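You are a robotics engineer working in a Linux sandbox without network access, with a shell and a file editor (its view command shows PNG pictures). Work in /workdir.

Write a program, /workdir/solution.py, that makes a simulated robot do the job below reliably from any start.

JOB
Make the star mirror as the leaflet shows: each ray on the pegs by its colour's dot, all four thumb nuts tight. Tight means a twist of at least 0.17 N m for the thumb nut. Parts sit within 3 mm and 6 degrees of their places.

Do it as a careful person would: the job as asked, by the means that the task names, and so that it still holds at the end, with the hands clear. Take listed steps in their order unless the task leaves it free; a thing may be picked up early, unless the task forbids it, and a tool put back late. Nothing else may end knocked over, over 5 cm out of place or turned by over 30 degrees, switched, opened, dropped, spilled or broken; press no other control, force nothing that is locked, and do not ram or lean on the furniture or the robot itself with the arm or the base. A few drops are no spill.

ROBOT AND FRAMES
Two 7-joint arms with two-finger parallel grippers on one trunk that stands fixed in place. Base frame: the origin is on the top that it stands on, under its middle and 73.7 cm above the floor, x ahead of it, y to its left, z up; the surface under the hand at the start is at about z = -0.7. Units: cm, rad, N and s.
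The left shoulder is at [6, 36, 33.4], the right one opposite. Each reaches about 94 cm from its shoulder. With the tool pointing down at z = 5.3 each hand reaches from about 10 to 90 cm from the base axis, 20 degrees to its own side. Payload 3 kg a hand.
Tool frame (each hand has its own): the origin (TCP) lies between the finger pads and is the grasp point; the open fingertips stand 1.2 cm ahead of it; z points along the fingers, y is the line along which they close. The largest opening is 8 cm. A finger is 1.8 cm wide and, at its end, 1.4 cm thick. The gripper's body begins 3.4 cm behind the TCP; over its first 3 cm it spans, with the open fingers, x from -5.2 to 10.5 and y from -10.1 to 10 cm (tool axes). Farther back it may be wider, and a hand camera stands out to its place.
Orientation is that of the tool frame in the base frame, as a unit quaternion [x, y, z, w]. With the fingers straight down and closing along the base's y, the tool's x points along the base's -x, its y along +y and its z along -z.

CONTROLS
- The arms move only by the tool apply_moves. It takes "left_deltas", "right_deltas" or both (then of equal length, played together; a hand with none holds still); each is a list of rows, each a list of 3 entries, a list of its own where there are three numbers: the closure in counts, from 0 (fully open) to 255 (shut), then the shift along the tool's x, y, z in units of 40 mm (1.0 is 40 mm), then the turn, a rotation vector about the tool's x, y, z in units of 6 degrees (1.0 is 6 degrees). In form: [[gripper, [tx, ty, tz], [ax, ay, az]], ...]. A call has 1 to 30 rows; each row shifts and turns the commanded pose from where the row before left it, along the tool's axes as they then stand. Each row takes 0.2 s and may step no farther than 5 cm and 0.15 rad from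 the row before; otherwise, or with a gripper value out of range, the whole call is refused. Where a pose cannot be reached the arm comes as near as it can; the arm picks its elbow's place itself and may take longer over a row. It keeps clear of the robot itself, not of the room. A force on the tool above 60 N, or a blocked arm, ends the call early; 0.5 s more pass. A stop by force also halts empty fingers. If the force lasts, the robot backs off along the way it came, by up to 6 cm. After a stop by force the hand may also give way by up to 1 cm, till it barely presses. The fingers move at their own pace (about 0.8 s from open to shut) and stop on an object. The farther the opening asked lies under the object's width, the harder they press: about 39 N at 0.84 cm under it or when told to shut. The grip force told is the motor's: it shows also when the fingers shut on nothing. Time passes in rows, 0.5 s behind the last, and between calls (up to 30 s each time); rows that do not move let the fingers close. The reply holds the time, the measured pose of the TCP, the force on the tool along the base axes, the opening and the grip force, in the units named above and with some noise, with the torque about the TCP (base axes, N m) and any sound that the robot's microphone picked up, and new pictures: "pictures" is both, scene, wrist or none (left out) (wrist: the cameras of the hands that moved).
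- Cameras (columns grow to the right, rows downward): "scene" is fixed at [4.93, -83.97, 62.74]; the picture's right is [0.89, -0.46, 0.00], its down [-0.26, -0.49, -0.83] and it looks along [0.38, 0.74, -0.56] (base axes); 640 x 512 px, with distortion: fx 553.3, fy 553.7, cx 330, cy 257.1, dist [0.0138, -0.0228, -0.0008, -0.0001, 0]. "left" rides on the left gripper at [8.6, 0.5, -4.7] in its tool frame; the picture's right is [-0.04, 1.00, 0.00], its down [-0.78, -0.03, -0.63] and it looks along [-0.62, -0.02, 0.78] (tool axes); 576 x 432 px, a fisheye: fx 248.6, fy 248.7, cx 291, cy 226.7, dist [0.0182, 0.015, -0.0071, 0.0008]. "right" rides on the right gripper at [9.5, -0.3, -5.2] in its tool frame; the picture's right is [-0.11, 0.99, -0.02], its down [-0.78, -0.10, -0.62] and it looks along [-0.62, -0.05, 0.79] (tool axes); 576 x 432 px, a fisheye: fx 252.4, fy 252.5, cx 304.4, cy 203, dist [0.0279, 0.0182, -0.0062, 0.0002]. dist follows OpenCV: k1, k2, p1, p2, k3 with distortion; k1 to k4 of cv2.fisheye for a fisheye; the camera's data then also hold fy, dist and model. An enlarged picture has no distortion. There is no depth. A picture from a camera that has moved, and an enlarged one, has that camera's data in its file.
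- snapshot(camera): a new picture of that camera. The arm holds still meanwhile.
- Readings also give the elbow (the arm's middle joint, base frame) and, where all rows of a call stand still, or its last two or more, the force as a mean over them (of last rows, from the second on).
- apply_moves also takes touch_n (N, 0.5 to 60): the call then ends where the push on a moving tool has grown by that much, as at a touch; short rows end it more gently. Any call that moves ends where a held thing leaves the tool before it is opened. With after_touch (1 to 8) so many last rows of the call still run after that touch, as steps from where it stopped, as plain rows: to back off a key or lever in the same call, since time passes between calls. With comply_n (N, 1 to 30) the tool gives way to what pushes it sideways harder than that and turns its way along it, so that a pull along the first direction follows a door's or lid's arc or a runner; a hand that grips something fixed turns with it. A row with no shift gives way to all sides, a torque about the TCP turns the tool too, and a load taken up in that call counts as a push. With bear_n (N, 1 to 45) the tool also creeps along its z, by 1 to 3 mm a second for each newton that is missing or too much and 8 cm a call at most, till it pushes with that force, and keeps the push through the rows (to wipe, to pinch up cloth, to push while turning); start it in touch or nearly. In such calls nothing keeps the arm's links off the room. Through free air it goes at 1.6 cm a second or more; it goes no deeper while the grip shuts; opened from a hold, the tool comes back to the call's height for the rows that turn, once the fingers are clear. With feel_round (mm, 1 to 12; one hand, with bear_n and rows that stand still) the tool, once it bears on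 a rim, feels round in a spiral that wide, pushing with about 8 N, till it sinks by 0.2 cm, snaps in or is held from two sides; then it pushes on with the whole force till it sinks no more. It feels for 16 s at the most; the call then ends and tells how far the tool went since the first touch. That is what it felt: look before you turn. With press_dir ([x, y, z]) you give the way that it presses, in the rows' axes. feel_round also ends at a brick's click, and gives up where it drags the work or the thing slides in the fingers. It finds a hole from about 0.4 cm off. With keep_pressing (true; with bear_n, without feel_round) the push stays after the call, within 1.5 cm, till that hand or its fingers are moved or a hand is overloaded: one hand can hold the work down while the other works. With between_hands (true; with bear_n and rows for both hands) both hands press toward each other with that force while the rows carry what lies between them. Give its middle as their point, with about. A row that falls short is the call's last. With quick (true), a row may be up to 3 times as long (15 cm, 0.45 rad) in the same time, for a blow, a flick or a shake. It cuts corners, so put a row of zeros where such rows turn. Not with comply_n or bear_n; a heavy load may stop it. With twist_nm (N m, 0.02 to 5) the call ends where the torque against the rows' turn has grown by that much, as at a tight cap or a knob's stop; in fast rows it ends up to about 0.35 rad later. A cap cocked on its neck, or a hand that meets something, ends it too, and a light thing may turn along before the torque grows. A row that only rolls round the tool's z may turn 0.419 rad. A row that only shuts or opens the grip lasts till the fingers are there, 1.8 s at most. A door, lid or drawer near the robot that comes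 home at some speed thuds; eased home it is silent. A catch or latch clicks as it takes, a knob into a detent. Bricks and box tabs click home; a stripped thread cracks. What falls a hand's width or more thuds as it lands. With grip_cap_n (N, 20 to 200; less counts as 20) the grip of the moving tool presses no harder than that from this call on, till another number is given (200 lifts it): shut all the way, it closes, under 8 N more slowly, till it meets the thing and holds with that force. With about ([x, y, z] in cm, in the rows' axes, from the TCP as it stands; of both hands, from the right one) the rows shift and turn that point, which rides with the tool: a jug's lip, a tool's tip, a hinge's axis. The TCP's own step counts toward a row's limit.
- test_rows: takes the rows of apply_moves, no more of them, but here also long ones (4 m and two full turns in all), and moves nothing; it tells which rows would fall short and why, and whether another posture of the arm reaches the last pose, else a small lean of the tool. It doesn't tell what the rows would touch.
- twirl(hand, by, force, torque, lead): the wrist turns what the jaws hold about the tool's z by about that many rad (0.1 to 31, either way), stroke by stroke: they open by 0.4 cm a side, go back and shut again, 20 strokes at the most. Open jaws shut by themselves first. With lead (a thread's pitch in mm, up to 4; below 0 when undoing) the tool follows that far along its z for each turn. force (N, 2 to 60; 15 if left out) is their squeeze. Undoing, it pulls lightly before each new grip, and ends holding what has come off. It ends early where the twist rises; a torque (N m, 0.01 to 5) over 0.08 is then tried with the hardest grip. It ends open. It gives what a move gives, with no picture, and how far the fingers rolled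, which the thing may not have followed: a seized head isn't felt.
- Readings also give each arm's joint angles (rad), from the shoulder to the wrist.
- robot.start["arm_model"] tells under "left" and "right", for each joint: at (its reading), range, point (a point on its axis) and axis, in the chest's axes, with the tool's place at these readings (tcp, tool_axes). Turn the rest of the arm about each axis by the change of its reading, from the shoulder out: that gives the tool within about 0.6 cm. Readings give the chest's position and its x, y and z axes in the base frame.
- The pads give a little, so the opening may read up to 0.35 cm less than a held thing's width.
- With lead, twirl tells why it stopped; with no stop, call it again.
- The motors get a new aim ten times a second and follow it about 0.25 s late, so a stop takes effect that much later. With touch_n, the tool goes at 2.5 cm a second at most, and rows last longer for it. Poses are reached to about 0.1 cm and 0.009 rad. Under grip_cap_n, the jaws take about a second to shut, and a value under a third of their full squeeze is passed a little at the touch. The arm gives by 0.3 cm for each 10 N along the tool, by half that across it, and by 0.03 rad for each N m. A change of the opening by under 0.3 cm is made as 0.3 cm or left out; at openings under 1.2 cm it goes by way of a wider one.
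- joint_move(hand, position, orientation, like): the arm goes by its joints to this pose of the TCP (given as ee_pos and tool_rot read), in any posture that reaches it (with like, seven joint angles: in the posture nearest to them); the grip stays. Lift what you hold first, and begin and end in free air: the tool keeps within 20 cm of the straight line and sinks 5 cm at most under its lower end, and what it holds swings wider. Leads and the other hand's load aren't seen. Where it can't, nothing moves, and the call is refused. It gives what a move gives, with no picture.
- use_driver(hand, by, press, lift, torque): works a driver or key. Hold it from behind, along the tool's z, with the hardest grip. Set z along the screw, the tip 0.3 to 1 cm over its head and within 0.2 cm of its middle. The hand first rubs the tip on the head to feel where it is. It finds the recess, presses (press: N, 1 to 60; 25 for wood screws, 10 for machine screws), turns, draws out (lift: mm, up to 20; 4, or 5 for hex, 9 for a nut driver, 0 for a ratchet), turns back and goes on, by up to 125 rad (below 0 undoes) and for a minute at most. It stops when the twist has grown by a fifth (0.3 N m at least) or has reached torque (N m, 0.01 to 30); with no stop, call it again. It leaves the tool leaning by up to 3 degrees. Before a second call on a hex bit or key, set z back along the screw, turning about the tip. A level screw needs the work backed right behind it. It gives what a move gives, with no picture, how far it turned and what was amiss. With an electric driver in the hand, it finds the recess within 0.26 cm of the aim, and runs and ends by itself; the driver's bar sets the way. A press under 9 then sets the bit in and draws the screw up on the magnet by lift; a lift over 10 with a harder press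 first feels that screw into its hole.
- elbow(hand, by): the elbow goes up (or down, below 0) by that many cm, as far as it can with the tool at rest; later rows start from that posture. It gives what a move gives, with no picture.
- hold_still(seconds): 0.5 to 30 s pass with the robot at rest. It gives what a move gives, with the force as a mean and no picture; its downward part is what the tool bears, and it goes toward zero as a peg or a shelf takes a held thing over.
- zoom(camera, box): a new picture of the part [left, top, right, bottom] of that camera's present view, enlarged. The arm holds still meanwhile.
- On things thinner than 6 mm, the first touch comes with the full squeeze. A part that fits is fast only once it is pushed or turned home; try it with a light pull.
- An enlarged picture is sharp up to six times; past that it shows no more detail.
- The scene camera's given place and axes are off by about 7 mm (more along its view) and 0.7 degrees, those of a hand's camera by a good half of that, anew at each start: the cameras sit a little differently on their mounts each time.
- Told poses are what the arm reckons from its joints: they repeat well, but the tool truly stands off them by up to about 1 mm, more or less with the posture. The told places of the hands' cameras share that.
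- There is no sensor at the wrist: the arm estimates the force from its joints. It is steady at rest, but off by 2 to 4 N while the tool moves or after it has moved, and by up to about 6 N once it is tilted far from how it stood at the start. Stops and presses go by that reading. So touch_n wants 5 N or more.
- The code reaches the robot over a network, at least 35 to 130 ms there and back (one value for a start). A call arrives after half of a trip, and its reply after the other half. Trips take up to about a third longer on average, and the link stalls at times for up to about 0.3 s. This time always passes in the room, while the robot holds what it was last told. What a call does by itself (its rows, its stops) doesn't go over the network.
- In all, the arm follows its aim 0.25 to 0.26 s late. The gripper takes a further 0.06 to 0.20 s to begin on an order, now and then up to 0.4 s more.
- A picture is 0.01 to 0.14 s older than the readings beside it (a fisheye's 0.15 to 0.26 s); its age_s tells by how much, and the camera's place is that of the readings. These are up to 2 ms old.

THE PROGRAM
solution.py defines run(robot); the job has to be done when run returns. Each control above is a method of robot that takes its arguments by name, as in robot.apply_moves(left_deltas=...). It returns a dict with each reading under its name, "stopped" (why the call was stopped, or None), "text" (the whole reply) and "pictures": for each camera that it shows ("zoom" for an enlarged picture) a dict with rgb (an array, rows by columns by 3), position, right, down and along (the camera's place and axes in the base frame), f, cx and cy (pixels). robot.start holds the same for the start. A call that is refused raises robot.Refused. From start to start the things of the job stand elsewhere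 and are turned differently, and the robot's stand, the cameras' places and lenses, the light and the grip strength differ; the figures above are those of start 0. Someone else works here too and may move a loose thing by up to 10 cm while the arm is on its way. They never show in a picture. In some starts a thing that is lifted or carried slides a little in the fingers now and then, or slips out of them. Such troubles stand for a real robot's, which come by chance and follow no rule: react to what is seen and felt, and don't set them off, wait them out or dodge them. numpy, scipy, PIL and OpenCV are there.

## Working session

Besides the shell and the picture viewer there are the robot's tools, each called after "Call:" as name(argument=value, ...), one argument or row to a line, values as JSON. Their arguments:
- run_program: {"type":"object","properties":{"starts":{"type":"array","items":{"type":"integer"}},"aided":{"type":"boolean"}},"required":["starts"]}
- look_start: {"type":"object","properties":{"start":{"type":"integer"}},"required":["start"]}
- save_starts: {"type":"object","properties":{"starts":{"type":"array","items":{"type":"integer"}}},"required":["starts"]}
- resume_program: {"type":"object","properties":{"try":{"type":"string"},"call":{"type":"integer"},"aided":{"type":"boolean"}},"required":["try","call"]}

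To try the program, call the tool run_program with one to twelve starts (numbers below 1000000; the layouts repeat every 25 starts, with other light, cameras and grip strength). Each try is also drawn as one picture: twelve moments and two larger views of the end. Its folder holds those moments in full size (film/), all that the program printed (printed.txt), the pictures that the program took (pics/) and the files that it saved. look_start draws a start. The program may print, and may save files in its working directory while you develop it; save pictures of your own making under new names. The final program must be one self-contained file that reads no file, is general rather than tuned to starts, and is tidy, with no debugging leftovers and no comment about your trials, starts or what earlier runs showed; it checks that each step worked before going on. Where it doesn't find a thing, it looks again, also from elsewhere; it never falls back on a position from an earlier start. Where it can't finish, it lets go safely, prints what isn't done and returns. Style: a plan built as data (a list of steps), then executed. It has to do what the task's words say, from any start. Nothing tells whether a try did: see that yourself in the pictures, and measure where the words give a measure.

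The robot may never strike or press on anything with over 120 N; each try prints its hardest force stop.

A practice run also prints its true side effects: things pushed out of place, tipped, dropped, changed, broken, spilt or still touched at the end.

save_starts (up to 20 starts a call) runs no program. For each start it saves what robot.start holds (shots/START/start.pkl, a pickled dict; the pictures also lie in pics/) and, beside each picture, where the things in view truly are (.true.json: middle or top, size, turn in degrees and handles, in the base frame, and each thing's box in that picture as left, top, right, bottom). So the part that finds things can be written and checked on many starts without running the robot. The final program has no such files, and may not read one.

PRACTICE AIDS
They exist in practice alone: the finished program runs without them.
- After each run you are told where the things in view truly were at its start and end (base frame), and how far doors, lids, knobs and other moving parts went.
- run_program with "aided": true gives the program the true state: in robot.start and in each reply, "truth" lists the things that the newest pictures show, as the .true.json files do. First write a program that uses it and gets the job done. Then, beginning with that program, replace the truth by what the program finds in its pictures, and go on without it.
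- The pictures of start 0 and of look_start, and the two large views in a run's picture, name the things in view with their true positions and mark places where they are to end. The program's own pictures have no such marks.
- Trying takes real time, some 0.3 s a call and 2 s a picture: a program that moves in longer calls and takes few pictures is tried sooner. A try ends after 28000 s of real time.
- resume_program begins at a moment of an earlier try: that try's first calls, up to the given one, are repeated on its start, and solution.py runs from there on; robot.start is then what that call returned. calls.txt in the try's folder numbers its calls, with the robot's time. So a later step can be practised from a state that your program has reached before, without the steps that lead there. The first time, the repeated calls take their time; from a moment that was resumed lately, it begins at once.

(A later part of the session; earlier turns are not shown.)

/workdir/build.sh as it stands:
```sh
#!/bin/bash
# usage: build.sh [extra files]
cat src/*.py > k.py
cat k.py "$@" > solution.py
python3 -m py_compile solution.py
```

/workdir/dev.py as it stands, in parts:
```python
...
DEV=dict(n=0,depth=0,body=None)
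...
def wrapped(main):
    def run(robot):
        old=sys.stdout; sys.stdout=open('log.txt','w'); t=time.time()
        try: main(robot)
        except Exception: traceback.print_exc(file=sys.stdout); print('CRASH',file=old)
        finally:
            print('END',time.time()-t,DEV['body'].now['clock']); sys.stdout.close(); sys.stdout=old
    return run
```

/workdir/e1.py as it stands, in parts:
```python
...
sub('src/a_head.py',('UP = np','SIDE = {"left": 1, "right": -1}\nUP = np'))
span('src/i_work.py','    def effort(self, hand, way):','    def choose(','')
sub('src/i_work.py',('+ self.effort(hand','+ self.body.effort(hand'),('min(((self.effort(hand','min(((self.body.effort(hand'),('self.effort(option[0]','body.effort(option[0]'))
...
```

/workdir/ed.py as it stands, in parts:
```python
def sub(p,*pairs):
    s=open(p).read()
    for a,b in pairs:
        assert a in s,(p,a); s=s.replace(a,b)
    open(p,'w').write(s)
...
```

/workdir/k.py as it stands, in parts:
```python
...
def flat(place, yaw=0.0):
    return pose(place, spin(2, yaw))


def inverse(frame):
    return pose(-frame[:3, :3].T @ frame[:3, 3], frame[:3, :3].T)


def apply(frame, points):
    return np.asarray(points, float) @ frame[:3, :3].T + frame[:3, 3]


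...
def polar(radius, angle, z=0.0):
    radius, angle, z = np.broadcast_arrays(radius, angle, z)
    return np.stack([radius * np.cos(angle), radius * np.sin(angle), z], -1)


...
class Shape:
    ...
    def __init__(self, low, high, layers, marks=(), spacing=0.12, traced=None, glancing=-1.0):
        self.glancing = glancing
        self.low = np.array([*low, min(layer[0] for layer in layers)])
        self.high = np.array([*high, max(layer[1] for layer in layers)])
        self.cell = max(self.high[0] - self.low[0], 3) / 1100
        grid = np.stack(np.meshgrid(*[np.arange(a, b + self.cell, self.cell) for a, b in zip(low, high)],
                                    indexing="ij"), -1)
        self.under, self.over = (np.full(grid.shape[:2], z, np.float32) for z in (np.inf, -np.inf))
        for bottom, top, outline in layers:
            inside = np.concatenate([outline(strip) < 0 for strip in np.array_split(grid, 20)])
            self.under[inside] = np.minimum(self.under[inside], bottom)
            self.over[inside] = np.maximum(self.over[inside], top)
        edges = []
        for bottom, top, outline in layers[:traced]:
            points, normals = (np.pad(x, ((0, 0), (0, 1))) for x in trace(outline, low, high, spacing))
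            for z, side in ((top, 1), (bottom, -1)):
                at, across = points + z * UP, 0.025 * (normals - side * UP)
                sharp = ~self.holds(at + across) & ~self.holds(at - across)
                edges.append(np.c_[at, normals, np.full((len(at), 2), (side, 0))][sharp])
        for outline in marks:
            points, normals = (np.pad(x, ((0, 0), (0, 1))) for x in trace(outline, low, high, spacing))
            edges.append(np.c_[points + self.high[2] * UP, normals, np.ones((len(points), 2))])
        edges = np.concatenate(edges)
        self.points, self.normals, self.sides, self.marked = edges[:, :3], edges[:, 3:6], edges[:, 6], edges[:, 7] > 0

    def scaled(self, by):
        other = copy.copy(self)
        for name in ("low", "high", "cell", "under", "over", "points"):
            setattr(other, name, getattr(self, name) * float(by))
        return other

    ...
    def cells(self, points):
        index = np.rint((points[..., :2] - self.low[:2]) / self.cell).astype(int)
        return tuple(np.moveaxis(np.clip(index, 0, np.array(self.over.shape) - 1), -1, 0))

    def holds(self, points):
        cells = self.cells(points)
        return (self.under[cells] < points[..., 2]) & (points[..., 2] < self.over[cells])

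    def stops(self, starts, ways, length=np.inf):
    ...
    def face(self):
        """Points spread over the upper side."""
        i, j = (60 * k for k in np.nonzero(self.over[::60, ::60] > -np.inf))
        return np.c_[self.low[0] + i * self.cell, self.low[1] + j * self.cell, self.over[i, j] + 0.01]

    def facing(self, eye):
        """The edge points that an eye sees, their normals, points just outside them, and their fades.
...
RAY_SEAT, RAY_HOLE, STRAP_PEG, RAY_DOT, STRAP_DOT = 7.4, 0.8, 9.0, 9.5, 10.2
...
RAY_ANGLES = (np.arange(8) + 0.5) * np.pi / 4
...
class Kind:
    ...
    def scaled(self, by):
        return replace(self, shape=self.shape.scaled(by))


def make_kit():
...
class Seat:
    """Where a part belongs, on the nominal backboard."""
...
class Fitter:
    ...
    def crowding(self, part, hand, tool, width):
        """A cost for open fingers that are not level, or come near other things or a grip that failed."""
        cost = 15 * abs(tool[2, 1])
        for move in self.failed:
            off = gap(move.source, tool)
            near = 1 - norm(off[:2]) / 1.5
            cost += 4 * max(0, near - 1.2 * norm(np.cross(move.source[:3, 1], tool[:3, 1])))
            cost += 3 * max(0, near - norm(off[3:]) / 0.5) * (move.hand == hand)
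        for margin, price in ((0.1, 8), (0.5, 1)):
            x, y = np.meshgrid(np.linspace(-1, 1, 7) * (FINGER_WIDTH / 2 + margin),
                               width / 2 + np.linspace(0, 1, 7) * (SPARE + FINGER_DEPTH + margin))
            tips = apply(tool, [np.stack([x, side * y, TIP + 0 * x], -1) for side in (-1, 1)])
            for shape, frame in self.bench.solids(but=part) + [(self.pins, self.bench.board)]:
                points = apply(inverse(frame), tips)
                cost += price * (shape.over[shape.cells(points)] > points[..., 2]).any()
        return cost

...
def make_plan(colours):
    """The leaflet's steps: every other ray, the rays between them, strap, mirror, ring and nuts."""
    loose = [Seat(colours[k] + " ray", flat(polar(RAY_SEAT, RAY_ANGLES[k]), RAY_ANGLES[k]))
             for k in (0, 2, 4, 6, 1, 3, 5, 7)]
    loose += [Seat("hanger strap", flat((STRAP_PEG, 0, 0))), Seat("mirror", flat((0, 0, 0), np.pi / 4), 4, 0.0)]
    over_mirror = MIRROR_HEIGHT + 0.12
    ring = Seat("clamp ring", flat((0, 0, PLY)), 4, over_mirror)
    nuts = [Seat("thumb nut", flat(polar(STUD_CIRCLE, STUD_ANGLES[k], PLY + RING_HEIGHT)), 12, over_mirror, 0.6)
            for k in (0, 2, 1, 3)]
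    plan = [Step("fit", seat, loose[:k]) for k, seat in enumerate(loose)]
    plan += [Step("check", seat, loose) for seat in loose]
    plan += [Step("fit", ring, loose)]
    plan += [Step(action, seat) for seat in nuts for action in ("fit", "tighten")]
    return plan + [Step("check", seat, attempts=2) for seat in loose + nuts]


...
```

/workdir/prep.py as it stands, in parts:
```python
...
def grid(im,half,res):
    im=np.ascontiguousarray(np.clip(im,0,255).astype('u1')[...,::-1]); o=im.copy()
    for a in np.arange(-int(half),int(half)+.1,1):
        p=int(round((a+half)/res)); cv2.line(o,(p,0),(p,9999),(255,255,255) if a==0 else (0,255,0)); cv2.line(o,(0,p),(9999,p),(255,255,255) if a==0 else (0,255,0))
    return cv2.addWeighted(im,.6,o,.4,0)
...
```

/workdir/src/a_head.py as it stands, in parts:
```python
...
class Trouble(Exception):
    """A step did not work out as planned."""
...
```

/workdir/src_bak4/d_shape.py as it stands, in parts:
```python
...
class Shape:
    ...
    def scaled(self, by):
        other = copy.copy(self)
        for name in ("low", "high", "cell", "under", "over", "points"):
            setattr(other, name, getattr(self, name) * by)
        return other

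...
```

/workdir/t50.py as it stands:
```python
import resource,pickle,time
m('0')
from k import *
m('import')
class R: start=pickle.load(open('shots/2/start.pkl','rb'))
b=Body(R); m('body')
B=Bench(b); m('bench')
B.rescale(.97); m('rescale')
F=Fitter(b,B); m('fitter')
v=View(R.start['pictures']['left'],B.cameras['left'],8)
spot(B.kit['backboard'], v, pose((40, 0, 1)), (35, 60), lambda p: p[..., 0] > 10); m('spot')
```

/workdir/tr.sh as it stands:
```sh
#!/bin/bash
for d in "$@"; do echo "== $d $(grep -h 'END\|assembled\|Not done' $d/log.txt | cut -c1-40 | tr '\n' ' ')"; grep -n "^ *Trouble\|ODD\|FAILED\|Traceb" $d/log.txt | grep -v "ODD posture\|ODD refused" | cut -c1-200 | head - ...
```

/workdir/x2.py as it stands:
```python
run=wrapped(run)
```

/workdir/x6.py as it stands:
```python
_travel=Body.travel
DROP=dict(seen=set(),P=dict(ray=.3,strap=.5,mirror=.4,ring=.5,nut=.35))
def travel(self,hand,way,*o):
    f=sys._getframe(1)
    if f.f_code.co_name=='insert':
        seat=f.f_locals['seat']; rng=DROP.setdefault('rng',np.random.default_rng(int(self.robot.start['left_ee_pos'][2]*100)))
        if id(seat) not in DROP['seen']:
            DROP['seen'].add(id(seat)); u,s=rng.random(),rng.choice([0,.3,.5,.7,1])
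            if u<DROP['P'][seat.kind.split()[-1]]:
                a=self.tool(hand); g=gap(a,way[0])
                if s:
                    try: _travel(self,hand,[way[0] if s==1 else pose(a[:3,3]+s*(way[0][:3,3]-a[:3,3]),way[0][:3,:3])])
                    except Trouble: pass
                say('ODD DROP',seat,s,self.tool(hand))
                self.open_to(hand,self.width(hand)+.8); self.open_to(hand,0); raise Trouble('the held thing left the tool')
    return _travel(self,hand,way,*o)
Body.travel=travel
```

```bash
cd /workdir && python - <<'E'
from ed import *
sub('src/d_shape.py',
("""        self.under, self.over = (np.full(grid.shape[:2], z, np.float32) for z in (np.inf, -np.inf))
""","""        self.under, self.over = (np.full(grid.shape[:2], z, np.float32) for z in (np.inf, -np.inf))     # in cells
"""),
("np.minimum(self.under[inside], bottom)","np.minimum(self.under[inside], bottom / self.cell)"),
("np.maximum(self.over[inside], top)","np.maximum(self.over[inside], top / self.cell)"),
('("low", "high", "cell", "under", "over", "points")','("low", "high", "cell", "points")'),
("getattr(self, name) * float(by))","getattr(self, name) * by)"),
("""        cells = self.cells(points)
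        return (self.under[cells] < points[..., 2]) & (points[..., 2] < self.over[cells])
""","""        cells, height = self.cells(points), points[..., 2] / self.cell
        return (self.under[cells] < height) & (height < self.over[cells])

    def covers(self, points):
        return points[..., 2] / self.cell < self.over[self.cells(points)]
"""),
("np.c_[self.low[0] + i * self.cell, self.low[1] + j * self.cell, self.over[i, j] + 0.01]","np.c_[i, j, self.over[i, j]] * self.cell + (*self.low[:2], 0.01)"))
sub('src/i_work.py',("""                points = apply(inverse(frame), tips)
                cost += price * (shape.over[shape.cells(points)] > points[..., 2]).any()
""","""                cost += price * shape.covers(apply(inverse(frame), tips)).any()
"""))
sub('src/j_plan.py',
("""    loose = [Seat(colours[k] + " ray", flat(polar(RAY_SEAT, RAY_ANGLES[k]), RAY_ANGLES[k]))
             for k in (0, 2, 4, 6, 1, 3, 5, 7)]
    loose += [Seat("hanger strap", flat((STRAP_PEG, 0, 0))), Seat("mirror", flat((0, 0, 0), np.pi / 4), 4, 0.0)]
""","""    pegged = [Seat(colours[k] + " ray", flat(polar(RAY_SEAT, RAY_ANGLES[k]), RAY_ANGLES[k]))
              for k in (0, 2, 4, 6, 1, 3, 5, 7)] + [Seat("hanger strap", flat((STRAP_PEG, 0, 0)))]
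    loose = pegged + [Seat("mirror", flat((0, 0, 0), np.pi / 4), 4, 0.0)]
"""),("for seat in loose + nuts]","for seat in pegged + nuts]"))
sub('dev.py',("print('END',time.time()-t,DEV['body'].now['clock'])","import resource; print('END',round(time.time()-t),DEV['body'].now['clock'],resource.getrusage(0).ru_maxrss//1024,'MB')"))
E
grep -n "\.over\|\.under" src/*.py; ./build.sh; python t50.py; cat > t52.py <<'E'
import k as A, final_v2 as B, numpy as np
a,b=A.make_kit(),B.make_kit(); r=np.random.default_rng(0)
for n in a:
    s,t=a[n].scaled(.95).shape,b[n].scaled(.95).shape
    p=r.uniform(s.low-.2,s.high+.2,(100000,3)); e=np.array([5,8,14.])
    print(n,(s.holds(p)!=t.holds(p)).sum(),np.abs(s.face()-t.face()).max(),s.points.shape==t.points.shape,len(s.facing(e)[0]),len(t.facing(e)[0]),(s.covers(p)!=(t.over[t.cells(p)]>p[:,2])).sum())
E
python t52.py
```

```text
src/d_shape.py:66:        self.under, self.over = (np.full(grid.shape[:2], z, np.float32) for z in (np.inf, -np.inf))     # in cells
src/d_shape.py:69:            self.under[inside] = np.minimum(self.under[inside], bottom / self.cell)
src/d_shape.py:70:            self.over[inside] = np.maximum(self.over[inside], top / self.cell)
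src/d_shape.py:100:        return tuple(np.moveaxis(np.clip(index, 0, np.array(self.over.shape) - 1), -1, 0))
src/d_shape.py:104:        return (self.under[cells] < height) & (height < self.over[cells])
src/d_shape.py:107:        return points[..., 2] / self.cell < self.over[self.cells(points)]
src/d_shape.py:120:        i, j = (60 * k for k in np.nonzero(self.over[::60, ::60] > -np.inf))
src/d_shape.py:121:        return np.c_[i, j, self.over[i, j]] * self.cell + (*self.low[:2], 0.01)
src/h_bench.py:182:        view = self.look(self.overlook(), self.board[:3, 3], 11)
src/i_work.py:169:        return any(self.confirm(bench.overlook(), part, seat) for part in list(bench.parts)
0 12 ['16004', '12500']
import 89 ['459996', '92284']
body 92 ['462424', '95148']
bench 176 ['578796', '181544']
rescale 176 ['578796', '181544']
fitter 186 ['589588', '191320']
spot 190 ['728856', '195612']
backboard 0 0.0 True 541 541 0
pink ray 0 1.811981198418522e-08 True 537 537 0
teal ray 0 1.811981198418522e-08 True 537 537 0
hanger strap 0 6.589022605307804e-09 True 375 376 0
clamp ring 0 1.844926322824847e-08 True 668 671 0
mirror 0 4.21697443631075e-08 True 272 272 0
thumb nut 0 2.6356089977142005e-08 True 175 175 0
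```

```bash
cd /workdir && cp solution.py final_v3.py && ./build.sh dev.py x6.py x2.py
```

```text
(no output)
```

Call:
run_program(
  starts=[302,303,310,314,315,316],
)

```text
start 302: the program ran to its end; ended at 976 s after 814 calls; force stops 0; side effects: none; picture: runs/047_start302/film.png
truly, at the start (base frame, cm): forked ray middle [30.7, 25.6, 1.2], turned 7.0 degrees; forked ray middle [40.9, -29.9, 1.2], turned 169.0 degrees; forked ray middle [27.0, -20.5, 1.2], turned -9.0 degrees; forked ray middle [45.3, 24.6, 1.2], turned -23.0 degrees; forked ray middle [41.5, -21.5, 1.2], turned 3.0 degrees; forked ray middle [29.6, 17.2, 1.2], turned -4.0 degrees; forked ray middle [26.8, -28.7, 1.2], turned -174.0 degrees; forked ray middle [44.0, 15.9, 1.2], turned -14.0 degrees; hanger strap middle [46.0, 33.6, 1.2], turned 101.0 degrees; round mirror middle [28.8, -43.7, 1.0], turned -169.0 degrees; clamp ring middle [40.7, -39.1, 1.3], turned -87.0 degrees; thumb nut middle [24.9, 32.4, 0.9], turned -162.0 degrees; thumb nut middle [29.0, 38.6, 0.9], turned -180.0 degrees; thumb nut middle [33.0, 34.0, 0.9], turned 108.0 degrees; thumb nut middle [41.8, 39.5, 0.9], turned -170.0 degrees; leaflet middle [63.4, -5.6, 13.2], turned -93.0 degrees
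truly, at the end (base frame, cm): forked ray middle [43.6, 0.3, 1.3], turned 18.0 degrees; forked ray middle [43.3, -6.0, 1.3], turned -25.0 degrees; forked ray middle [33.1, 5.5, 1.3], turned 108.0 degrees; forked ray middle [39.4, 5.0, 1.3], turned 63.0 degrees; forked ray middle [27.9, -5.1, 1.3], turned -162.0 degrees; forked ray middle [28.3, 1.3, 1.3], turned 154.0 degrees; forked ray middle [38.5, -10.2, 1.3], turned -72.0 degrees; forked ray middle [32.0, -9.8, 1.7], turned -117.0 degrees; hanger strap middle [44.4, -3.0, 1.3], turned -94.0 degrees; round mirror middle [32.3, -15.0, 1.0], turned 126.0 degrees; clamp ring middle [40.7, -39.1, 1.3], turned -87.0 degrees; thumb nut middle [24.9, 32.4, 0.9], turned -162.0 degrees; thumb nut middle [29.0, 38.6, 0.9], turned -180.0 degrees; thumb nut middle [33.0, 34.0, 0.9], turned 108.0 degrees; thumb nut middle [41.8, 39.5, 0.9], turned -170.0 degrees

start 303: the program ran to its end; ended at 1301 s after 1059 calls; force stops 0; side effects: none; picture: runs/047_start303/film.png
truly, at the start (base frame, cm): forked ray middle [30.5, 46.4, 1.6], turned 170.0 degrees; forked ray middle [44.0, -0.9, 1.6], turned -7.0 degrees; forked ray middle [29.2, -0.6, 1.6], turned -168.0 degrees; forked ray middle [43.1, -9.5, 1.6], turned 6.0 degrees; forked ray middle [30.6, 37.5, 1.6], turned 3.0 degrees; forked ray middle [45.0, 45.5, 1.6], turned -2.0 degrees; forked ray middle [44.8, 37.7, 1.6], turned -10.0 degrees; forked ray middle [28.6, -8.8, 1.6], turned 177.0 degrees; hanger strap middle [46.1, 55.5, 1.6], turned -102.0 degrees; round mirror middle [21.3, -20.7, 1.4], turned 67.0 degrees; clamp ring middle [43.6, -19.0, 1.7], turned 72.0 degrees; thumb nut middle [18.2, 53.0, 0.3], turned -128.0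 degrees; thumb nut middle [23.8, 59.3, 1.2], turned -92.0 degrees; thumb nut middle [33.5, 55.7, 1.2], turned -61.0 degrees; thumb nut middle [45.2, 63.6, 0.3], turned 141.0 degrees; leaflet middle [63.3, 13.7, 12.2], turned -91.0 degrees
truly, at the end (base frame, cm): forked ray middle [44.8, 21.3, 1.7], turned 19.0 degrees; forked ray middle [29.4, 22.2, 1.7], turned 155.0 degrees; forked ray middle [39.6, 10.7, 1.6], turned -71.0 degrees; forked ray middle [33.3, 11.0, 1.6], turned -116.0 degrees; forked ray middle [34.2, 26.4, 1.7], turned 109.0 degrees; forked ray middle [40.5, 26.1, 1.7], turned 64.0 degrees; forked ray middle [29.0, 15.8, 1.6], turned -161.0 degrees; forked ray middle [44.5, 14.9, 1.6], turned -26.0 degrees; hanger strap middle [45.6, 18.0, 1.6], turned -94.0 degrees; round mirror middle [36.9, 18.5, 2.2], turned 103.0 degrees; clamp ring middle [36.9, 18.6, 2.1], turned 86.0 degrees; thumb nut middle [32.6, 18.8, 3.1], turned 135.0 degrees; thumb nut middle [37.2, 22.8, 3.1], turned -141.0 degrees; thumb nut middle [36.7, 14.2, 3.0], turned 33.0 degrees; thumb nut middle [41.2, 18.3, 3.0], turned -88.0 degrees

start 310: the program ran to its end; ended at 1043 s after 921 calls; force stops 0; side effects: sm nut3 is still touched; sm ray7 was dropped, not set down; picture: runs/047_start310/film.png
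truly, at the start (base frame, cm): forked ray middle [28.3, -3.4, 1.2], turned -176.0 degrees; forked ray middle [37.8, 43.7, 1.2], turned 10.0 degrees; forked ray middle [27.1, 5.3, 1.2], turned -178.0 degrees; forked ray middle [42.3, 6.2, 1.2], turned -168.0 degrees; forked ray middle [23.8, 41.6, 1.2], turned 15.0 degrees; forked ray middle [37.4, 51.7, 1.2], turned 12.0 degrees; forked ray middle [23.0, 49.9, 1.2], turned -173.0 degrees; forked ray middle [42.6, -2.1, 1.2], turned 13.0 degrees; hanger strap middle [37.2, 60.9, 1.2], turned -105.0 degrees; round mirror middle [20.9, -18.5, 0.8], turned 36.0 degrees; clamp ring middle [44.1, -11.1, 1.3], turned -83.0 degrees; thumb nut middle [17.7, 58.3, 0.8], turned -176.0 degrees; thumb nut middle [14.9, 60.7, 0.8], turned -8.0 degrees; thumb nut middle [23.6, 58.9, 0.8], turned -1.0 degrees; thumb nut middle [31.6, 67.1, 0.1], turned 104.0 degrees; leaflet middle [59.3, 27.0, 12.9], turned -84.0 degrees
truly, at the end (base frame, cm): forked ray middle [36.5, 16.9, 1.3], turned -62.0 degrees; forked ray middle [35.2, 31.8, 1.3], turned 73.0 degrees; forked ray middle [25.6, 20.3, 1.3], turned -153.0 degrees; forked ray middle [30.3, 16.3, 1.3], turned -111.0 degrees; forked ray middle [40.0, 28.0, 1.3], turned 28.0 degrees; forked ray middle [25.0, 26.5, 1.3], turned 163.0 degrees; forked ray middle [29.0, 31.3, 1.3], turned 117.0 degrees; forked ray middle [40.6, 21.6, 1.3], turned -17.0 degrees; hanger strap middle [41.2, 24.9, 1.2], turned -85.0 degrees; round mirror middle [32.8, 24.1, 1.8], turned 63.0 degrees; clamp ring middle [32.8, 24.1, 1.7], turned -84.0 degrees; thumb nut middle [17.7, 58.3, 0.8], turned -177.0 degrees; thumb nut middle [14.9, 60.7, 0.8], turned -8.0 degrees; thumb nut middle [23.6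, 58.8, 0.8], turned -1.0 degrees; thumb nut middle [26.3, 50.2, 42.0], turned 88.0 degrees

start 314: the program ran to its end; ended at 589 s after 463 calls; force stops 0; side effects: none; picture: runs/047_start314/film.png
truly, at the start (base frame, cm): forked ray middle [46.7, 32.1, 1.0], turned -4.0 degrees; forked ray middle [30.5, 25.5, 1.0], turned 166.0 degrees; forked ray middle [24.6, -12.9, 1.0], turned -2.0 degrees; forked ray middle [39.5, -14.6, 1.0], turned -7.0 degrees; forked ray middle [23.4, -21.1, 1.0], turned -5.0 degrees; forked ray middle [31.9, 34.0, 1.0], turned 157.0 degrees; forked ray middle [44.7, 24.2, 1.0], turned 155.0 degrees; forked ray middle [38.3, -23.1, 1.0], turned -6.0 degrees; hanger strap middle [47.9, 41.7, 1.0], turned -108.0 degrees; round mirror middle [23.0, -37.7, 0.6], turned -151.0 degrees; clamp ring middle [37.3, -33.2, 1.1], turned -93.0 degrees; thumb nut middle [26.5, 41.7, 0.6], turned -115.0 degrees; thumb nut middle [29.2, 45.2, 0.6], turned 138.0 degrees; thumb nut middle [37.1, 42.7, 0.6], turned 48.0 degrees; thumb nut middle [41.5, 46.1, 0.6], turned -156.0 degrees; leaflet middle [63.6, 3.0, 13.3], turned -98.0 degrees
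truly, at the end (base frame, cm): forked ray middle [43.2, 7.6, 1.1], turned 14.0 degrees; forked ray middle [39.3, 12.9, 1.1], turned 60.0 degrees; forked ray middle [37.1, -2.7, 1.1], turned -76.0 degrees; forked ray middle [39.5, -14.6, 1.0], turned -7.0 degrees; forked ray middle [26.7, 3.4, 1.1], turned -166.0 degrees; forked ray middle [28.8, 17.0, 1.0], turned 149.0 degrees; forked ray middle [32.9, 13.8, 1.3], turned 104.0 degrees; forked ray middle [38.3, -23.1, 1.0], turned -6.0 degrees; hanger strap middle [47.9, 41.7, 1.0], turned -108.0 degrees; round mirror middle [23.0, -37.8, 0.6], turned -151.0 degrees; clamp ring middle [37.3, -33.2, 1.1], turned -93.0 degrees; thumb nut middle [26.5, 41.7, 0.6], turned -115.0 degrees; thumb nut middle [29.2, 45.2, 0.6], turned 138.0 degrees; thumb nut middle [37.1, 42.7, 0.6], turned 48.0 degrees; thumb nut middle [41.5, 46.1, 0.6], turned -156.0 degrees

start 315: the program ran to its end; ended at 1392 s after 1030 calls; force stops 0; side effects: none; picture: runs/047_start315/film.png
truly, at the start (base frame, cm): forked ray middle [31.9, -15.9, 1.8], turned 161.0 degrees; forked ray middle [19.3, -4.3, 1.8], turned -9.0 degrees; forked ray middle [33.6, -7.2, 1.8], turned 170.0 degrees; forked ray middle [45.2, 37.0, 1.8], turned -14.0 degrees; forked ray middle [29.1, 33.3, 1.8], turned 174.0 degrees; forked ray middle [30.9, 41.5, 1.8], turned 172.0 degrees; forked ray middle [17.4, -12.4, 1.8], turned -4.0 degrees; forked ray middle [43.3, 29.2, 1.8], turned -26.0 degrees; hanger strap middle [47.7, 46.3, 1.8], turned 93.0 degrees; round mirror middle [10.3, -17.1, 1.6], turned 160.0 degrees; clamp ring middle [29.4, -25.5, 1.9], turned -88.0 degrees; thumb nut middle [18.8, 44.1, 0.5], turned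 154.0 degrees; thumb nut middle [33.8, 58.6, 0.5], turned -36.0 degrees; thumb nut middle [37.6, 50.3, 1.4], turned -66.0 degrees; thumb nut middle [42.7, 53.1, 1.4], turned 66.0 degrees; leaflet middle [59.8, 7.2, 14.1], turned -103.0 degrees
truly, at the end (base frame, cm): forked ray middle [30.2, 20.9, 1.8], turned 97.0 degrees; forked ray middle [37.8, 7.6, 1.9], turned -38.0 degrees; forked ray middle [22.9, 11.6, 1.9], turned -173.0 degrees; forked ray middle [26.1, 6.2, 1.9], turned -128.0 degrees; forked ray middle [39.5, 13.7, 1.8], turned 8.0 degrees; forked ray middle [36.3, 19.2, 1.8], turned 52.0 degrees; forked ray middle [32.2, 4.4, 1.9], turned -83.0 degrees; forked ray middle [24.6, 17.8, 1.9], turned 142.0 degrees; hanger strap middle [39.6, 10.4, 1.8], turned -106.0 degrees; round mirror middle [31.2, 12.6, 2.4], turned 63.0 degrees; clamp ring middle [31.3, 12.7, 2.3], turned 165.0 degrees; thumb nut middle [27.1, 13.8, 3.3], turned -57.0 degrees; thumb nut middle [35.4, 11.5, 3.3], turned 106.0 degrees; thumb nut middle [30.1, 8.5, 3.3], turned 108.0 degrees; thumb nut middle [32.4, 16.8, 3.2], turned -159.0 degrees

start 316: the program ran to its end; ended at 346 s after 269 calls; force stops 0; side effects: sm ray7 was dropped, not set down; picture: runs/047_start316/film.png
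truly, at the start (base frame, cm): forked ray middle [27.8, 38.6, 1.0], turned 176.0 degrees; forked ray middle [27.8, 30.5, 1.0], turned 14.0 degrees; forked ray middle [40.5, -8.0, 1.0], turned 8.0 degrees; forked ray middle [25.8, -7.1, 1.0], turned -1.0 degrees; forked ray middle [42.4, 38.2, 1.0], turned -177.0 degrees; forked ray middle [40.5, -16.2, 1.0], turned 1.0 degrees; forked ray middle [42.2, 30.1, 1.0], turned 178.0 degrees; forked ray middle [26.2, -15.0, 1.0], turned -171.0 degrees; hanger strap middle [42.1, 47.7, 0.9], turned -99.0 degrees; round mirror middle [15.5, -22.4, 0.4], turned 9.0 degrees; clamp ring middle [40.3, -25.6, 1.1], turned 60.0 degrees; thumb nut middle [20.5, 46.7, 0.6], turned 111.0 degrees; thumb nut middle [21.1, 56.4, -0.2], turned 143.0 degrees; thumb nut middle [32.7, 49.8, 0.6], turned 140.0 degrees; thumb nut middle [33.9, 53.2, 0.6], turned -24.0 degrees; leaflet middle [62.1, 10.7, 12.9], turned -92.0 degrees
truly, at the end (base frame, cm): forked ray middle [27.8, 38.6, 1.0], turned 176.0 degrees; forked ray middle [27.9, 30.7, 1.0], turned 13.0 degrees; forked ray middle [40.5, -8.0, 1.0], turned 8.0 degrees; forked ray middle [25.8, -7.1, 1.0], turned -1.0 degrees; forked ray middle [41.6, 14.4, 1.1], turned 20.0 degrees; forked ray middle [40.5, -16.2, 1.0], turned 1.0 degrees; forked ray middle [37.5, 26.0, 0.4], turned 111.0 degrees; forked ray middle [26.2, -15.0, 1.0], turned -171.0 degrees; hanger strap middle [42.1, 47.7, 0.9], turned -99.0 degrees; round mirror middle [15.5, -22.4, 0.4], turned 9.0 degrees; clamp ring middle [40.3, -25.6, 1.1], turned 60.0 degrees; thumb nut middle [20.5, 46.7, 0.6], turned 111.0 degrees; thumb nut middle [21.1, 56.4, -0.2], turned 143.0 degrees; thumb nut middle [32.7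, 49.8, 0.6], turned 140.0 degrees; thumb nut middle [33.9, 53.2, 0.6], turned -24.0 degrees
```

```bash
cd /workdir && N=26 ./tr.sh runs/047_start{302,310,314,316} | cut -c1-150; tail -qn1 runs/047*/log.txt; ls runs/047_start302/film
```

```text
== runs/047_start302 Not done: END 1065 975.5 227 MB 
122:  ODD DROP pink ray at 67.5 0.30 <42.92 18.84 8.01 y-116.7 t0.1>
126:Trouble: the held thing left the tool
221:  ODD DROP hanger strap at 0 0.50 <45.20 15.41 8.02 y176.6 t0.4>
225:Trouble: the held thing left the tool
301:  ODD DROP mirror 0.70 <33.74 -14.70 8.60 y-138.2 t0.3>
305:Trouble: the held thing left the tool
392:Trouble: the pink ray does not go onto its seat
442:Trouble: a finger met something beside the pink ray
490:Trouble: a finger met something beside the pink ray
538:Trouble: a finger met something beside the pink ray
586:Trouble: a finger met something beside the pink ray
634:Trouble: a finger met something beside the pink ray
682:Trouble: a finger met something beside the pink ray
739:Trouble: a finger met something beside the pink ray
== runs/047_start310 Not done: END 1110 1042.6 227 MB 
48:  ODD DROP pink ray at 22.5 0.00 <27.85 42.62 8.02 y-165.3 t0.1>
52:Trouble: the held thing left the tool
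84:  ODD DROP pink ray at 112.5 1.00 <29.49 30.47 8.03 y-62.0 t0.5>
88:Trouble: the held thing left the tool
128:  ODD DROP pink ray at 292.5 0.30 <31.28 2.91 7.90 y-62.5 t0.2>
132:Trouble: the held thing left the tool
195:  ODD DROP teal ray at 157.5 0.00 <36.61 51.45 7.92 y-167.9 t0.1>
199:Trouble: the held thing left the tool
288:  ODD DROP hanger strap at 0 0.50 <38.78 42.88 8.01 y-174.7 t0.2>
292:Trouble: the held thing left the tool
364:  ODD DROP mirror 0.50 <26.59 2.62 8.30 y140.4 t9.6>
368:Trouble: the held thing left the tool
511:  ODD DROP thumb nut at 0 0.00 <31.60 68.33 7.18 y-91.9 t17.7>
515:Trouble: the held thing left the tool
540:Trouble: a finger met something beside the thumb nut
552:Trouble: the thumb nut is not seen where it was expected
577:Trouble: the thumb nut is not seen where it was expected
642:Trouble: the thumb nut does not go onto its seat
645:Trouble: the left arm finds no clear way to [29. 69.  7.]
648:Trouble: the left arm finds no clear way to [29. 69.  7.]
651:Trouble: the left arm finds no clear way to [29. 69.  7.]
654:Trouble: the left arm finds no clear way to [29. 69.  7.]
657:Trouble: the left arm finds no clear way to [29. 69.  7.]
660:Trouble: the left arm finds no clear way to [29. 69.  7.]
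663:Trouble: the left arm finds no clear way to [29. 69.  7.]
666:Trouble: the left arm finds no clear way to [29. 69.  7.]
== runs/047_start314 Not done: END 561 589.3 226 MB 
84:  ODD DROP pink ray at 202.5 0.70 <26.11 -3.81 7.85 y14.8 t0.4>
88:Trouble: the held thing left the tool
159:  ODD DROP teal ray at 157.5 0.70 <29.74 16.65 7.88 y149.5 t0.3>
163:Trouble: the held thing left the tool
187:Trouble: a finger met something beside the pink ray
210:Trouble: a finger met something beside the pink ray
233:Trouble: a finger met something beside the pink ray
256:Trouble: a finger met something beside the pink ray
279:Trouble: a finger met something beside the pink ray
302:Trouble: a finger met something beside the pink ray
325:Trouble: a finger met something beside the pink ray
348:Trouble: a finger met something beside the pink ray
== runs/047_start316 Not done: END 315 346.2 227 MB 
64:  ODD DROP pink ray at 112.5 0.50 <38.54 23.17 8.24 y110.8 t0.2>
68:Trouble: the held thing left the tool
88:Trouble: a finger met something beside the pink ray
107:Trouble: a finger met something beside the pink ray
126:Trouble: a finger met something beside the pink ray
145:Trouble: a finger met something beside the pink ray
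164:Trouble: a finger met something beside the pink ray
183:Trouble: a finger met something beside the pink ray
202:Trouble: a finger met something beside the pink ray
END 1065 975.5 227 MB
END 1791 1301.2 229 MB
END 1110 1042.6 227 MB
END 561 589.3 226 MB
END 2077 1392.2 230 MB
END 315 346.2 227 MB
00_0s.png
01_36s.png
02_73s.png
03_110s.png
04_156s.png
05_223s.png
06_348s.png
07_482s.png
08_628s.png
09_737s.png
10_864s.png
11_976s.png
```

```bash
cd /workdir && sed -n 64,130p runs/047_start316/log.txt | cut -c1-175; echo; sed -n 159,235p runs/047_start314/log.txt | cut -c1-175
```

```text
  ODD DROP pink ray at 112.5 0.50 <38.54 23.17 8.24 y110.8 t0.2>
  closed 0.00 24.10 [0.4 0.2 0.3] <38.55 23.18 8.24 y110.8 t0.2> [ 0.16  0.2  -0.05 -0.79]
  !! insert Trouble('the held thing left the tool')
 !! fit Trouble('the held thing left the tool')
Trouble: the held thing left the tool
recover  [pink ray at 22.5] @152 #129
 survey  [pink ray teal ray hanger strap clamp ring mirror] @154 #131
  locate #138 pink ray <38.21 24.92 0.09 y113.7 t0.0> -> S0.86<38.06 24.93 0.05 y111.2 t11.1> d [  0.08   0.13  -0.04 -10.92  -1.45  -2.67] 0.1s
 survey  [thumb nut] @160 #138
 fit  pink ray at 22.5 @160 #138
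  survey  [pink ray] @160 #138
  board #141 0.89 [-0.    0.    0.04 -0.01] 
   locate #142 pink ray <40.58 14.03 0.91 y20.5 t0.0> -> S0.82<40.65 14.04 0.88 y20.4 t0.2> d [ 0.07 -0.01 -0.04 -0.16  0.01 -0.09] 0.1s
   offsets [ 0.08  0.03 -0.06]
  confirm  left pink ray<40.58 14.03 0.91 y20.5 t0.0> pink ray at 22.5 -> True
fit  pink ray at 112.5 @164 #142
 survey  [pink ray] @164 #142
 choose  pink ray<38.06 24.93 0.05 y111.2 t11.1> pink ray at 112.5 -> {right pink ray<38.06 24.93 0.05 y111.2 t11.1> <0.24 0.00 0.96 y180.0 t0.0>}
 pick  {right pink ray<38.06 24.93 0.05 y111.2 t11.1> <0.24 0.00 0.96 y180.0 t0.0>} @167 #143
  locate #148 pink ray <38.06 24.93 0.05 y111.2 t11.1> -> S0.82<37.94 24.99 0.24 y111.2 t10.4> d [0.1  0.05 0.2  0.66 0.26 0.12] 0.1s
  locate #151 pink ray <37.94 24.99 0.24 y111.2 t10.4> -> S0.88<37.96 24.95 0.23 y111.2 t10.5> d [-0.05  0.   -0.   -0.14  0.12  0.01] 0.1s
    #153 apply_moves stopped in row 8 (right hand): the force on the tool changed by as much as was asked; the commanded   <37.64 25.04 1.69 y-69.0 t10.5>
  !! pick Trouble('a finger met something beside the pink ray')
 !! fit Trouble('a finger met something beside the pink ray')
Trouble: a finger met something beside the pink ray
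recover  [pink ray at 22.5] @180 #153
 survey  [pink ray teal ray hanger strap clamp ring mirror] @182 #154
 survey  [thumb nut] @182 #154
 fit  pink ray at 22.5 @182 #154
  survey  [pink ray] @182 #154
  board #159 0.87 [-0.01  0.02 -0.01  0.03] 
   locate #160 pink ray <40.64 14.07 0.87 y20.4 t0.0> -> S0.82<40.64 14.07 0.86 y20.4 t0.1> d [ 0.    0.   -0.01 -0.15 -0.01  0.01] 0.2s
   offsets [ 0.09  0.03 -0.06]
  confirm  left pink ray<40.64 14.07 0.87 y20.4 t0.0> pink ray at 22.5 -> True
fit  pink ray at 112.5 @189 #160
 survey  [pink ray] @189 #160
 choose  pink ray<37.96 24.95 0.23 y111.2 t10.5> pink ray at 112.5 -> {right pink ray<37.96 24.95 0.23 y111.2 t10.5> <-1.78 0.00 1.01 y180.0 t0.0>}
 pick  {right pink ray<37.96 24.95 0.23 y111.2 t10.5> <-1.78 0.00 1.01 y180.0 t0.0>} @192 #161
  locate #165 pink ray <37.96 24.95 0.23 y111.2 t10.5> -> S0.85<37.95 24.98 0.23 y111.3 t10.2> d [ 0.03 -0.01 -0.    0.34 -0.1   0.02] 0.1s
  locate #168 pink ray <37.95 24.98 0.23 y111.3 t10.2> -> S0.88<37.97 24.94 0.25 y111.2 t10.4> d [-0.04 -0.    0.01 -0.29  0.07 -0.04] 0.1s
    #170 apply_moves stopped in row 8 (right hand): the force on the tool changed by as much as was asked; the commanded   <38.39 23.16 1.65 y-68.8 t10.3>
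  !! pick Trouble('a finger met something beside the pink ray')
 !! fit Trouble('a finger met something beside the pink ray')
Trouble: a finger met something beside the pink ray
recover  [pink ray at 22.5] @203 #170
 survey  [pink ray teal ray hanger strap clamp ring mirror] @205 #171
 survey  [thumb nut] @205 #171
 fit  pink ray at 22.5 @205 #171
  survey  [pink ray] @205 #171
  board #176 0.87 [-0.02 -0.01  0.02 -0.  ] 
   locate #177 pink ray <40.62 14.06 0.89 y20.4 t0.0> -> S0.82<40.62 14.06 0.90 y20.4 t0.2> d [-0.    0.    0.01 -0.15  0.04 -0.01] 0.1s
   offsets [ 0.09  0.03 -0.05]
  confirm  left pink ray<40.62 14.06 0.89 y20.4 t0.0> pink ray at 22.5 -> True
fit  pink ray at 112.5 @212 #177
 survey  [pink ray] @212 #177
 choose  pink ray<37.97 24.94 0.25 y111.2 t10.4> pink ray at 112.5 -> {right pink ray<37.97 24.94 0.25 y111.2 t10.4> <0.24 0.00 0.96 y180.0 t0.0>}
 pick  {right pink ray<37.97 24.94 0.25 y111.2 t10.4> <0.24 0.00 0.96 y180.0 t0.0>} @215 #178
  locate #182 pink ray <37.97 24.94 0.25 y111.2 t10.4> -> S0.82<37.97 24.98 0.20 y111.2 t10.4> d [ 0.04 -0.   -0.05  0.05 -0.1  -0.02] 0.1s
  locate #185 pink ray <37.97 24.98 0.20 y111.2 t10.4> -> S0.88<37.96 24.96 0.25 y111.2 t10.4> d [-0.02  0.01  0.05  0.02  0.11  0.03] 0.1s
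    #187 apply_moves stopped in row 9 (right hand): the force on the tool changed by as much as was asked; the commanded   <37.67 25.06 1.65 y-68.8 t10.3>
  !! pick Trouble('a finger met something beside the pink ray')
 !! fit Trouble('a finger met something beside the pink ray')
Trouble: a finger met something beside the pink ray
recover  [pink ray at 22.5] @227 #187
 survey  [pink ray teal ray hanger strap clamp ring mirror] @229 #188
 survey  [thumb nut] @229 #188
 fit  pink ray at 22.5 @229 #188

  ODD DROP teal ray at 157.5 0.70 <29.74 16.65 7.88 y149.5 t0.3>
  closed 0.00 32.30 [-2.   2.  -1.7] <29.69 16.65 7.85 y149.5 t0.2> [ 0.07  0.77  2.49 -2.26]
  !! insert Trouble('the held thing left the tool')
 !! fit Trouble('the held thing left the tool')
Trouble: the held thing left the tool
recover  [pink ray at 22.5 pink ray at 112.5 pink ray at 202.5 pink ray at 292.5 teal ray at 67.5] @339 #284
 survey  [pink ray teal ray hanger strap clamp ring mirror] @341 #286
  locate #296 teal ray <30.06 16.28 0.11 y148.4 t0.0> -> S0.86<29.91 16.34 0.83 y148.8 t10.1> d [ 0.17  0.03  0.72 -5.6   8.32  0.74] 0.1s
 survey  [thumb nut] @353 #296
 fit  pink ray at 22.5 @353 #296
  survey  [pink ray] @353 #296
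  board #300 0.93 [-0.03 -0.04  0.   -0.09] 
   locate #301 pink ray <42.12 7.35 0.92 y14.3 t0.0> -> S0.87<42.12 7.35 0.93 y14.3 t0.4> d [-0.   -0.    0.   -0.32  0.24  0.01] 0.1s
   offsets [0.03 0.02 0.01]
  confirm  left pink ray<42.12 7.35 0.92 y14.3 t0.0> pink ray at 22.5 -> True
 fit  pink ray at 112.5 @358 #301
  survey  [pink ray] @358 #301
   locate #302 pink ray <33.15 12.72 0.94 y104.3 t0.0> -> S0.87<33.18 12.68 1.07 y104.3 t9.9> d [-0.05 -0.02  0.14 -9.74  1.67  0.14] 0.1s
   offsets [0.03 0.02 1.16]
  confirm  left pink ray<33.15 12.72 0.94 y104.3 t0.0> pink ray at 112.5 -> False
  choose  pink ray<33.18 12.68 1.07 y104.3 t9.9> pink ray at 112.5 -> {left pink ray<33.18 12.68 1.07 y104.3 t9.9> <-1.84 0.00 1.00 y-0.0 t0.0>}
  pick  {left pink ray<33.18 12.68 1.07 y104.3 t9.9> <-1.84 0.00 1.00 y-0.0 t0.0>} @362 #304
   locate #308 pink ray <33.18 12.68 1.07 y104.3 t9.9> -> S0.81<33.19 12.65 1.12 y104.3 t9.4> d [-0.03 -0.01  0.05  0.47 -0.22 -0.02] 0.1s
   locate #311 pink ray <33.19 12.65 1.12 y104.3 t9.4> -> S0.84<33.18 12.65 1.12 y104.4 t9.9> d [ 0.    0.01  0.   -0.46  0.01  0.06] 0.1s
     #313 apply_moves stopped in row 8 (left hand): the force on the tool changed by as much as was asked; the commanded p  <33.36 10.83 2.53 y104.4 t9.9>
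   !! pick Trouble('a finger met something beside the pink ray')
  !! fit Trouble('a finger met something beside the pink ray')
 !! recover Trouble('a finger met something beside the pink ray')
Trouble: a finger met something beside the pink ray
recover  [pink ray at 22.5 pink ray at 112.5 pink ray at 202.5 pink ray at 292.5 teal ray at 67.5] @374 #313
 survey  [pink ray teal ray hanger strap clamp ring mirror] @376 #314
 survey  [thumb nut] @376 #314
 fit  pink ray at 22.5 @376 #314
  survey  [pink ray] @376 #314
  board #320 0.93 [ 0.01 -0.02  0.01  0.  ] 
   locate #321 pink ray <42.13 7.34 0.93 y14.3 t0.0> -> S0.87<42.13 7.34 0.93 y14.3 t0.4> d [ 0.    0.   -0.   -0.32  0.22 -0.  ] 0.1s
   offsets [0.03 0.02 0.01]
  confirm  left pink ray<42.13 7.34 0.93 y14.3 t0.0> pink ray at 22.5 -> True
 fit  pink ray at 112.5 @385 #321
  survey  [pink ray] @385 #321
   locate #322 pink ray <33.18 12.65 1.12 y104.4 t9.9> -> S0.88<33.20 12.67 1.09 y104.3 t9.9> d [ 0.01 -0.02 -0.03  0.03  0.19 -0.02] 0.1s
   offsets [0.04 0.02 1.17]
  confirm  left pink ray<33.18 12.65 1.12 y104.4 t9.9> pink ray at 112.5 -> False
  choose  pink ray<33.20 12.67 1.09 y104.3 t9.9> pink ray at 112.5 -> {right pink ray<33.20 12.67 1.09 y104.3 t9.9> <0.25 0.00 1.09 y180.0 t10.0>}
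  pick  {right pink ray<33.20 12.67 1.09 y104.3 t9.9> <0.25 0.00 1.09 y180.0 t10.0>} @390 #324
   locate #329 pink ray <33.20 12.67 1.09 y104.3 t9.9> -> S0.79<33.18 12.72 1.10 y104.4 t10.4> d [ 0.06 -0.    0.01 -0.45  0.07  0.09] 1.0s
   locate #332 pink ray <33.18 12.72 1.10 y104.4 t10.4> -> S0.82<33.16 12.73 1.11 y104.4 t10.4> d [ 0.01  0.02  0.01 -0.01 -0.03 -0.02] 0.1s
     #334 apply_moves stopped in row 9 (right hand): the force on the tool changed by as much as was asked; the commanded   <32.79 13.02 2.68 y-77.2 t15.3>
   !! pick Trouble('a finger met something beside the pink ray')
  !! fit Trouble('a finger met something beside the pink ray')
 !! recover Trouble('a finger met something beside the pink ray')
Trouble: a finger met something beside the pink ray
recover  [pink ray at 22.5 pink ray at 112.5 pink ray at 202.5 pink ray at 292.5 teal ray at 67.5] @404 #334
 survey  [pink ray teal ray hanger strap clamp ring mirror] @406 #335
 survey  [thumb nut] @406 #335
 fit  pink ray at 22.5 @406 #335
  survey  [pink ray] @406 #335
  board #341 0.93 [-0.01  0.01 -0.02 -0.  ] 
   locate #342 pink ray <42.12 7.35 0.90 y14.3 t0.0> -> S0.86<42.12 7.35 0.90 y14.3 t0.4> d [-0.   -0.   -0.   -0.3   0.24  0.01] 0.1s
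   offsets [ 0.03  0.02 -0.  ]
  confirm  left pink ray<42.12 7.35 0.90 y14.3 t0.0> pink ray at 22.5 -> True
 fit  pink ray at 112.5 @415 #342
  survey  [pink ray] @415 #342
   locate #343 pink ray <33.16 12.73 1.11 y104.4 t10.4> -> S0.87<33.19 12.67 1.05 y104.4 t9.9> d [-0.05 -0.01 -0.06  0.45 -0.07 -0.05] 0.1s
   offsets [0.04 0.02 1.15]
  confirm  left pink ray<33.16 12.73 1.11 y104.4 t10.4> pink ray at 112.5 -> False
  choose  pink ray<33.19 12.67 1.05 y104.4 t9.9> pink ray at 112.5 -> {right pink ray<33.19 12.67 1.05 y104.4 t9.9> <-1.84 0.00 1.00 y180.0 t0.0>}
  pick  {right pink ray<33.19 12.67 1.05 y104.4 t9.9> <-1.84 0.00 1.00 y180.0 t0.0>} @419 #345
   locate #349 pink ray <33.19 12.67 1.05 y104.4 t9.9> -> S0.85<33.17 12.75 1.11 y104.4 t10.3> d [ 0.07 -0.01  0.05 -0.39  0.09  0.1 ] 0.1s
   locate #352 pink ray <33.17 12.75 1.11 y104.4 t10.3> -> S0.80<33.16 12.77 1.09 y104.5 t10.0> d [ 0.02  0.   -0.01  0.33 -0.11 -0.01] 0.1s
     #355 apply_moves stopped in row 8 (right hand): the force on the tool changed by as much as was asked; the commanded   <33.40 10.97 2.56 y-75.5 t10.1>
   !! pick Trouble('a finger met something beside the pink ray')
  !! fit Trouble('a finger met something beside the pink ray')
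 !! recover Trouble('a finger met something beside the pink ray')
Trouble: a finger met something beside the pink ray
recover  [pink ray at 22.5 pink ray at 112.5 pink ray at 202.5 pink ray at 292.5 teal ray at 67.5] @432 #355
 survey  [pink ray teal ray hanger strap clamp ring mirror] @433 #356
```

```bash
cd /workdir && cat > t53.py <<'E'
import sys,re,glob,numpy as np
seen=set()
for d in sorted(glob.glob('runs/0[1-4]*')):
    try: T=open(d+'/log.txt').read()
    except: continue
    if 'ODD DROP' in T: continue
    L=T.split('\n')
    for i,l in enumerate(L):
        if re.match(r' *Trouble.*(left the tool|slipped out)',l):
            p=next((x for x in L[i::-1] if re.match(r' *pick ',x)),'')
            m=re.search(r'\{\w+ (.*?)<(\S+) (\S+) (\S+) y(\S+)',p)
            if not m: continue
            q=next((x for x in L[i:] if re.match(r' *pick ',x)),'')
            n=re.search(r'\{\w+ (.*?)<(\S+) (\S+) (\S+) y(\S+) t(\S+)>',q)
            st=next((x for x in L[i:i-6:-1] if re.match(r' *#\d+',x)),'')
            z=re.findall(r'<(\S+) (\S+) (\S+)',st)
            print(d[5:],m[1],'row' in l and 'lift' or 'swing', 'z',z and z[0][2],'->',n and (n[1],round(float(np.hypot(float(n[2])-float(m[2]),float(n[3])-float(m[3]))),1),n[6]))
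E
python t53.py | tail -50
```

```text
038_start17 pink ray swing z 8.53 -> ('pink ray', 9.8, '8.4')
038_start17 pink ray lift z 5.30 -> ('pink ray', 17.5, '0.0')
038_start17 pink ray swing z 8.76 -> ('pink ray', 28.6, '0.0')
039_start17 thumb nut lift z 7.84 -> ('thumb nut', 2.2, '0.0')
039_start19 pink ray swing z 8.15 -> ('pink ray', 17.9, '0.0')
039_start19 thumb nut lift z 6.80 -> ('thumb nut', 0.2, '0.0')
045_start47 thumb nut lift z 7.27 -> ('thumb nut', 0.1, '0.0')
045_start47 thumb nut swing z 9.08 -> ('thumb nut', 6.9, '0.0')
```

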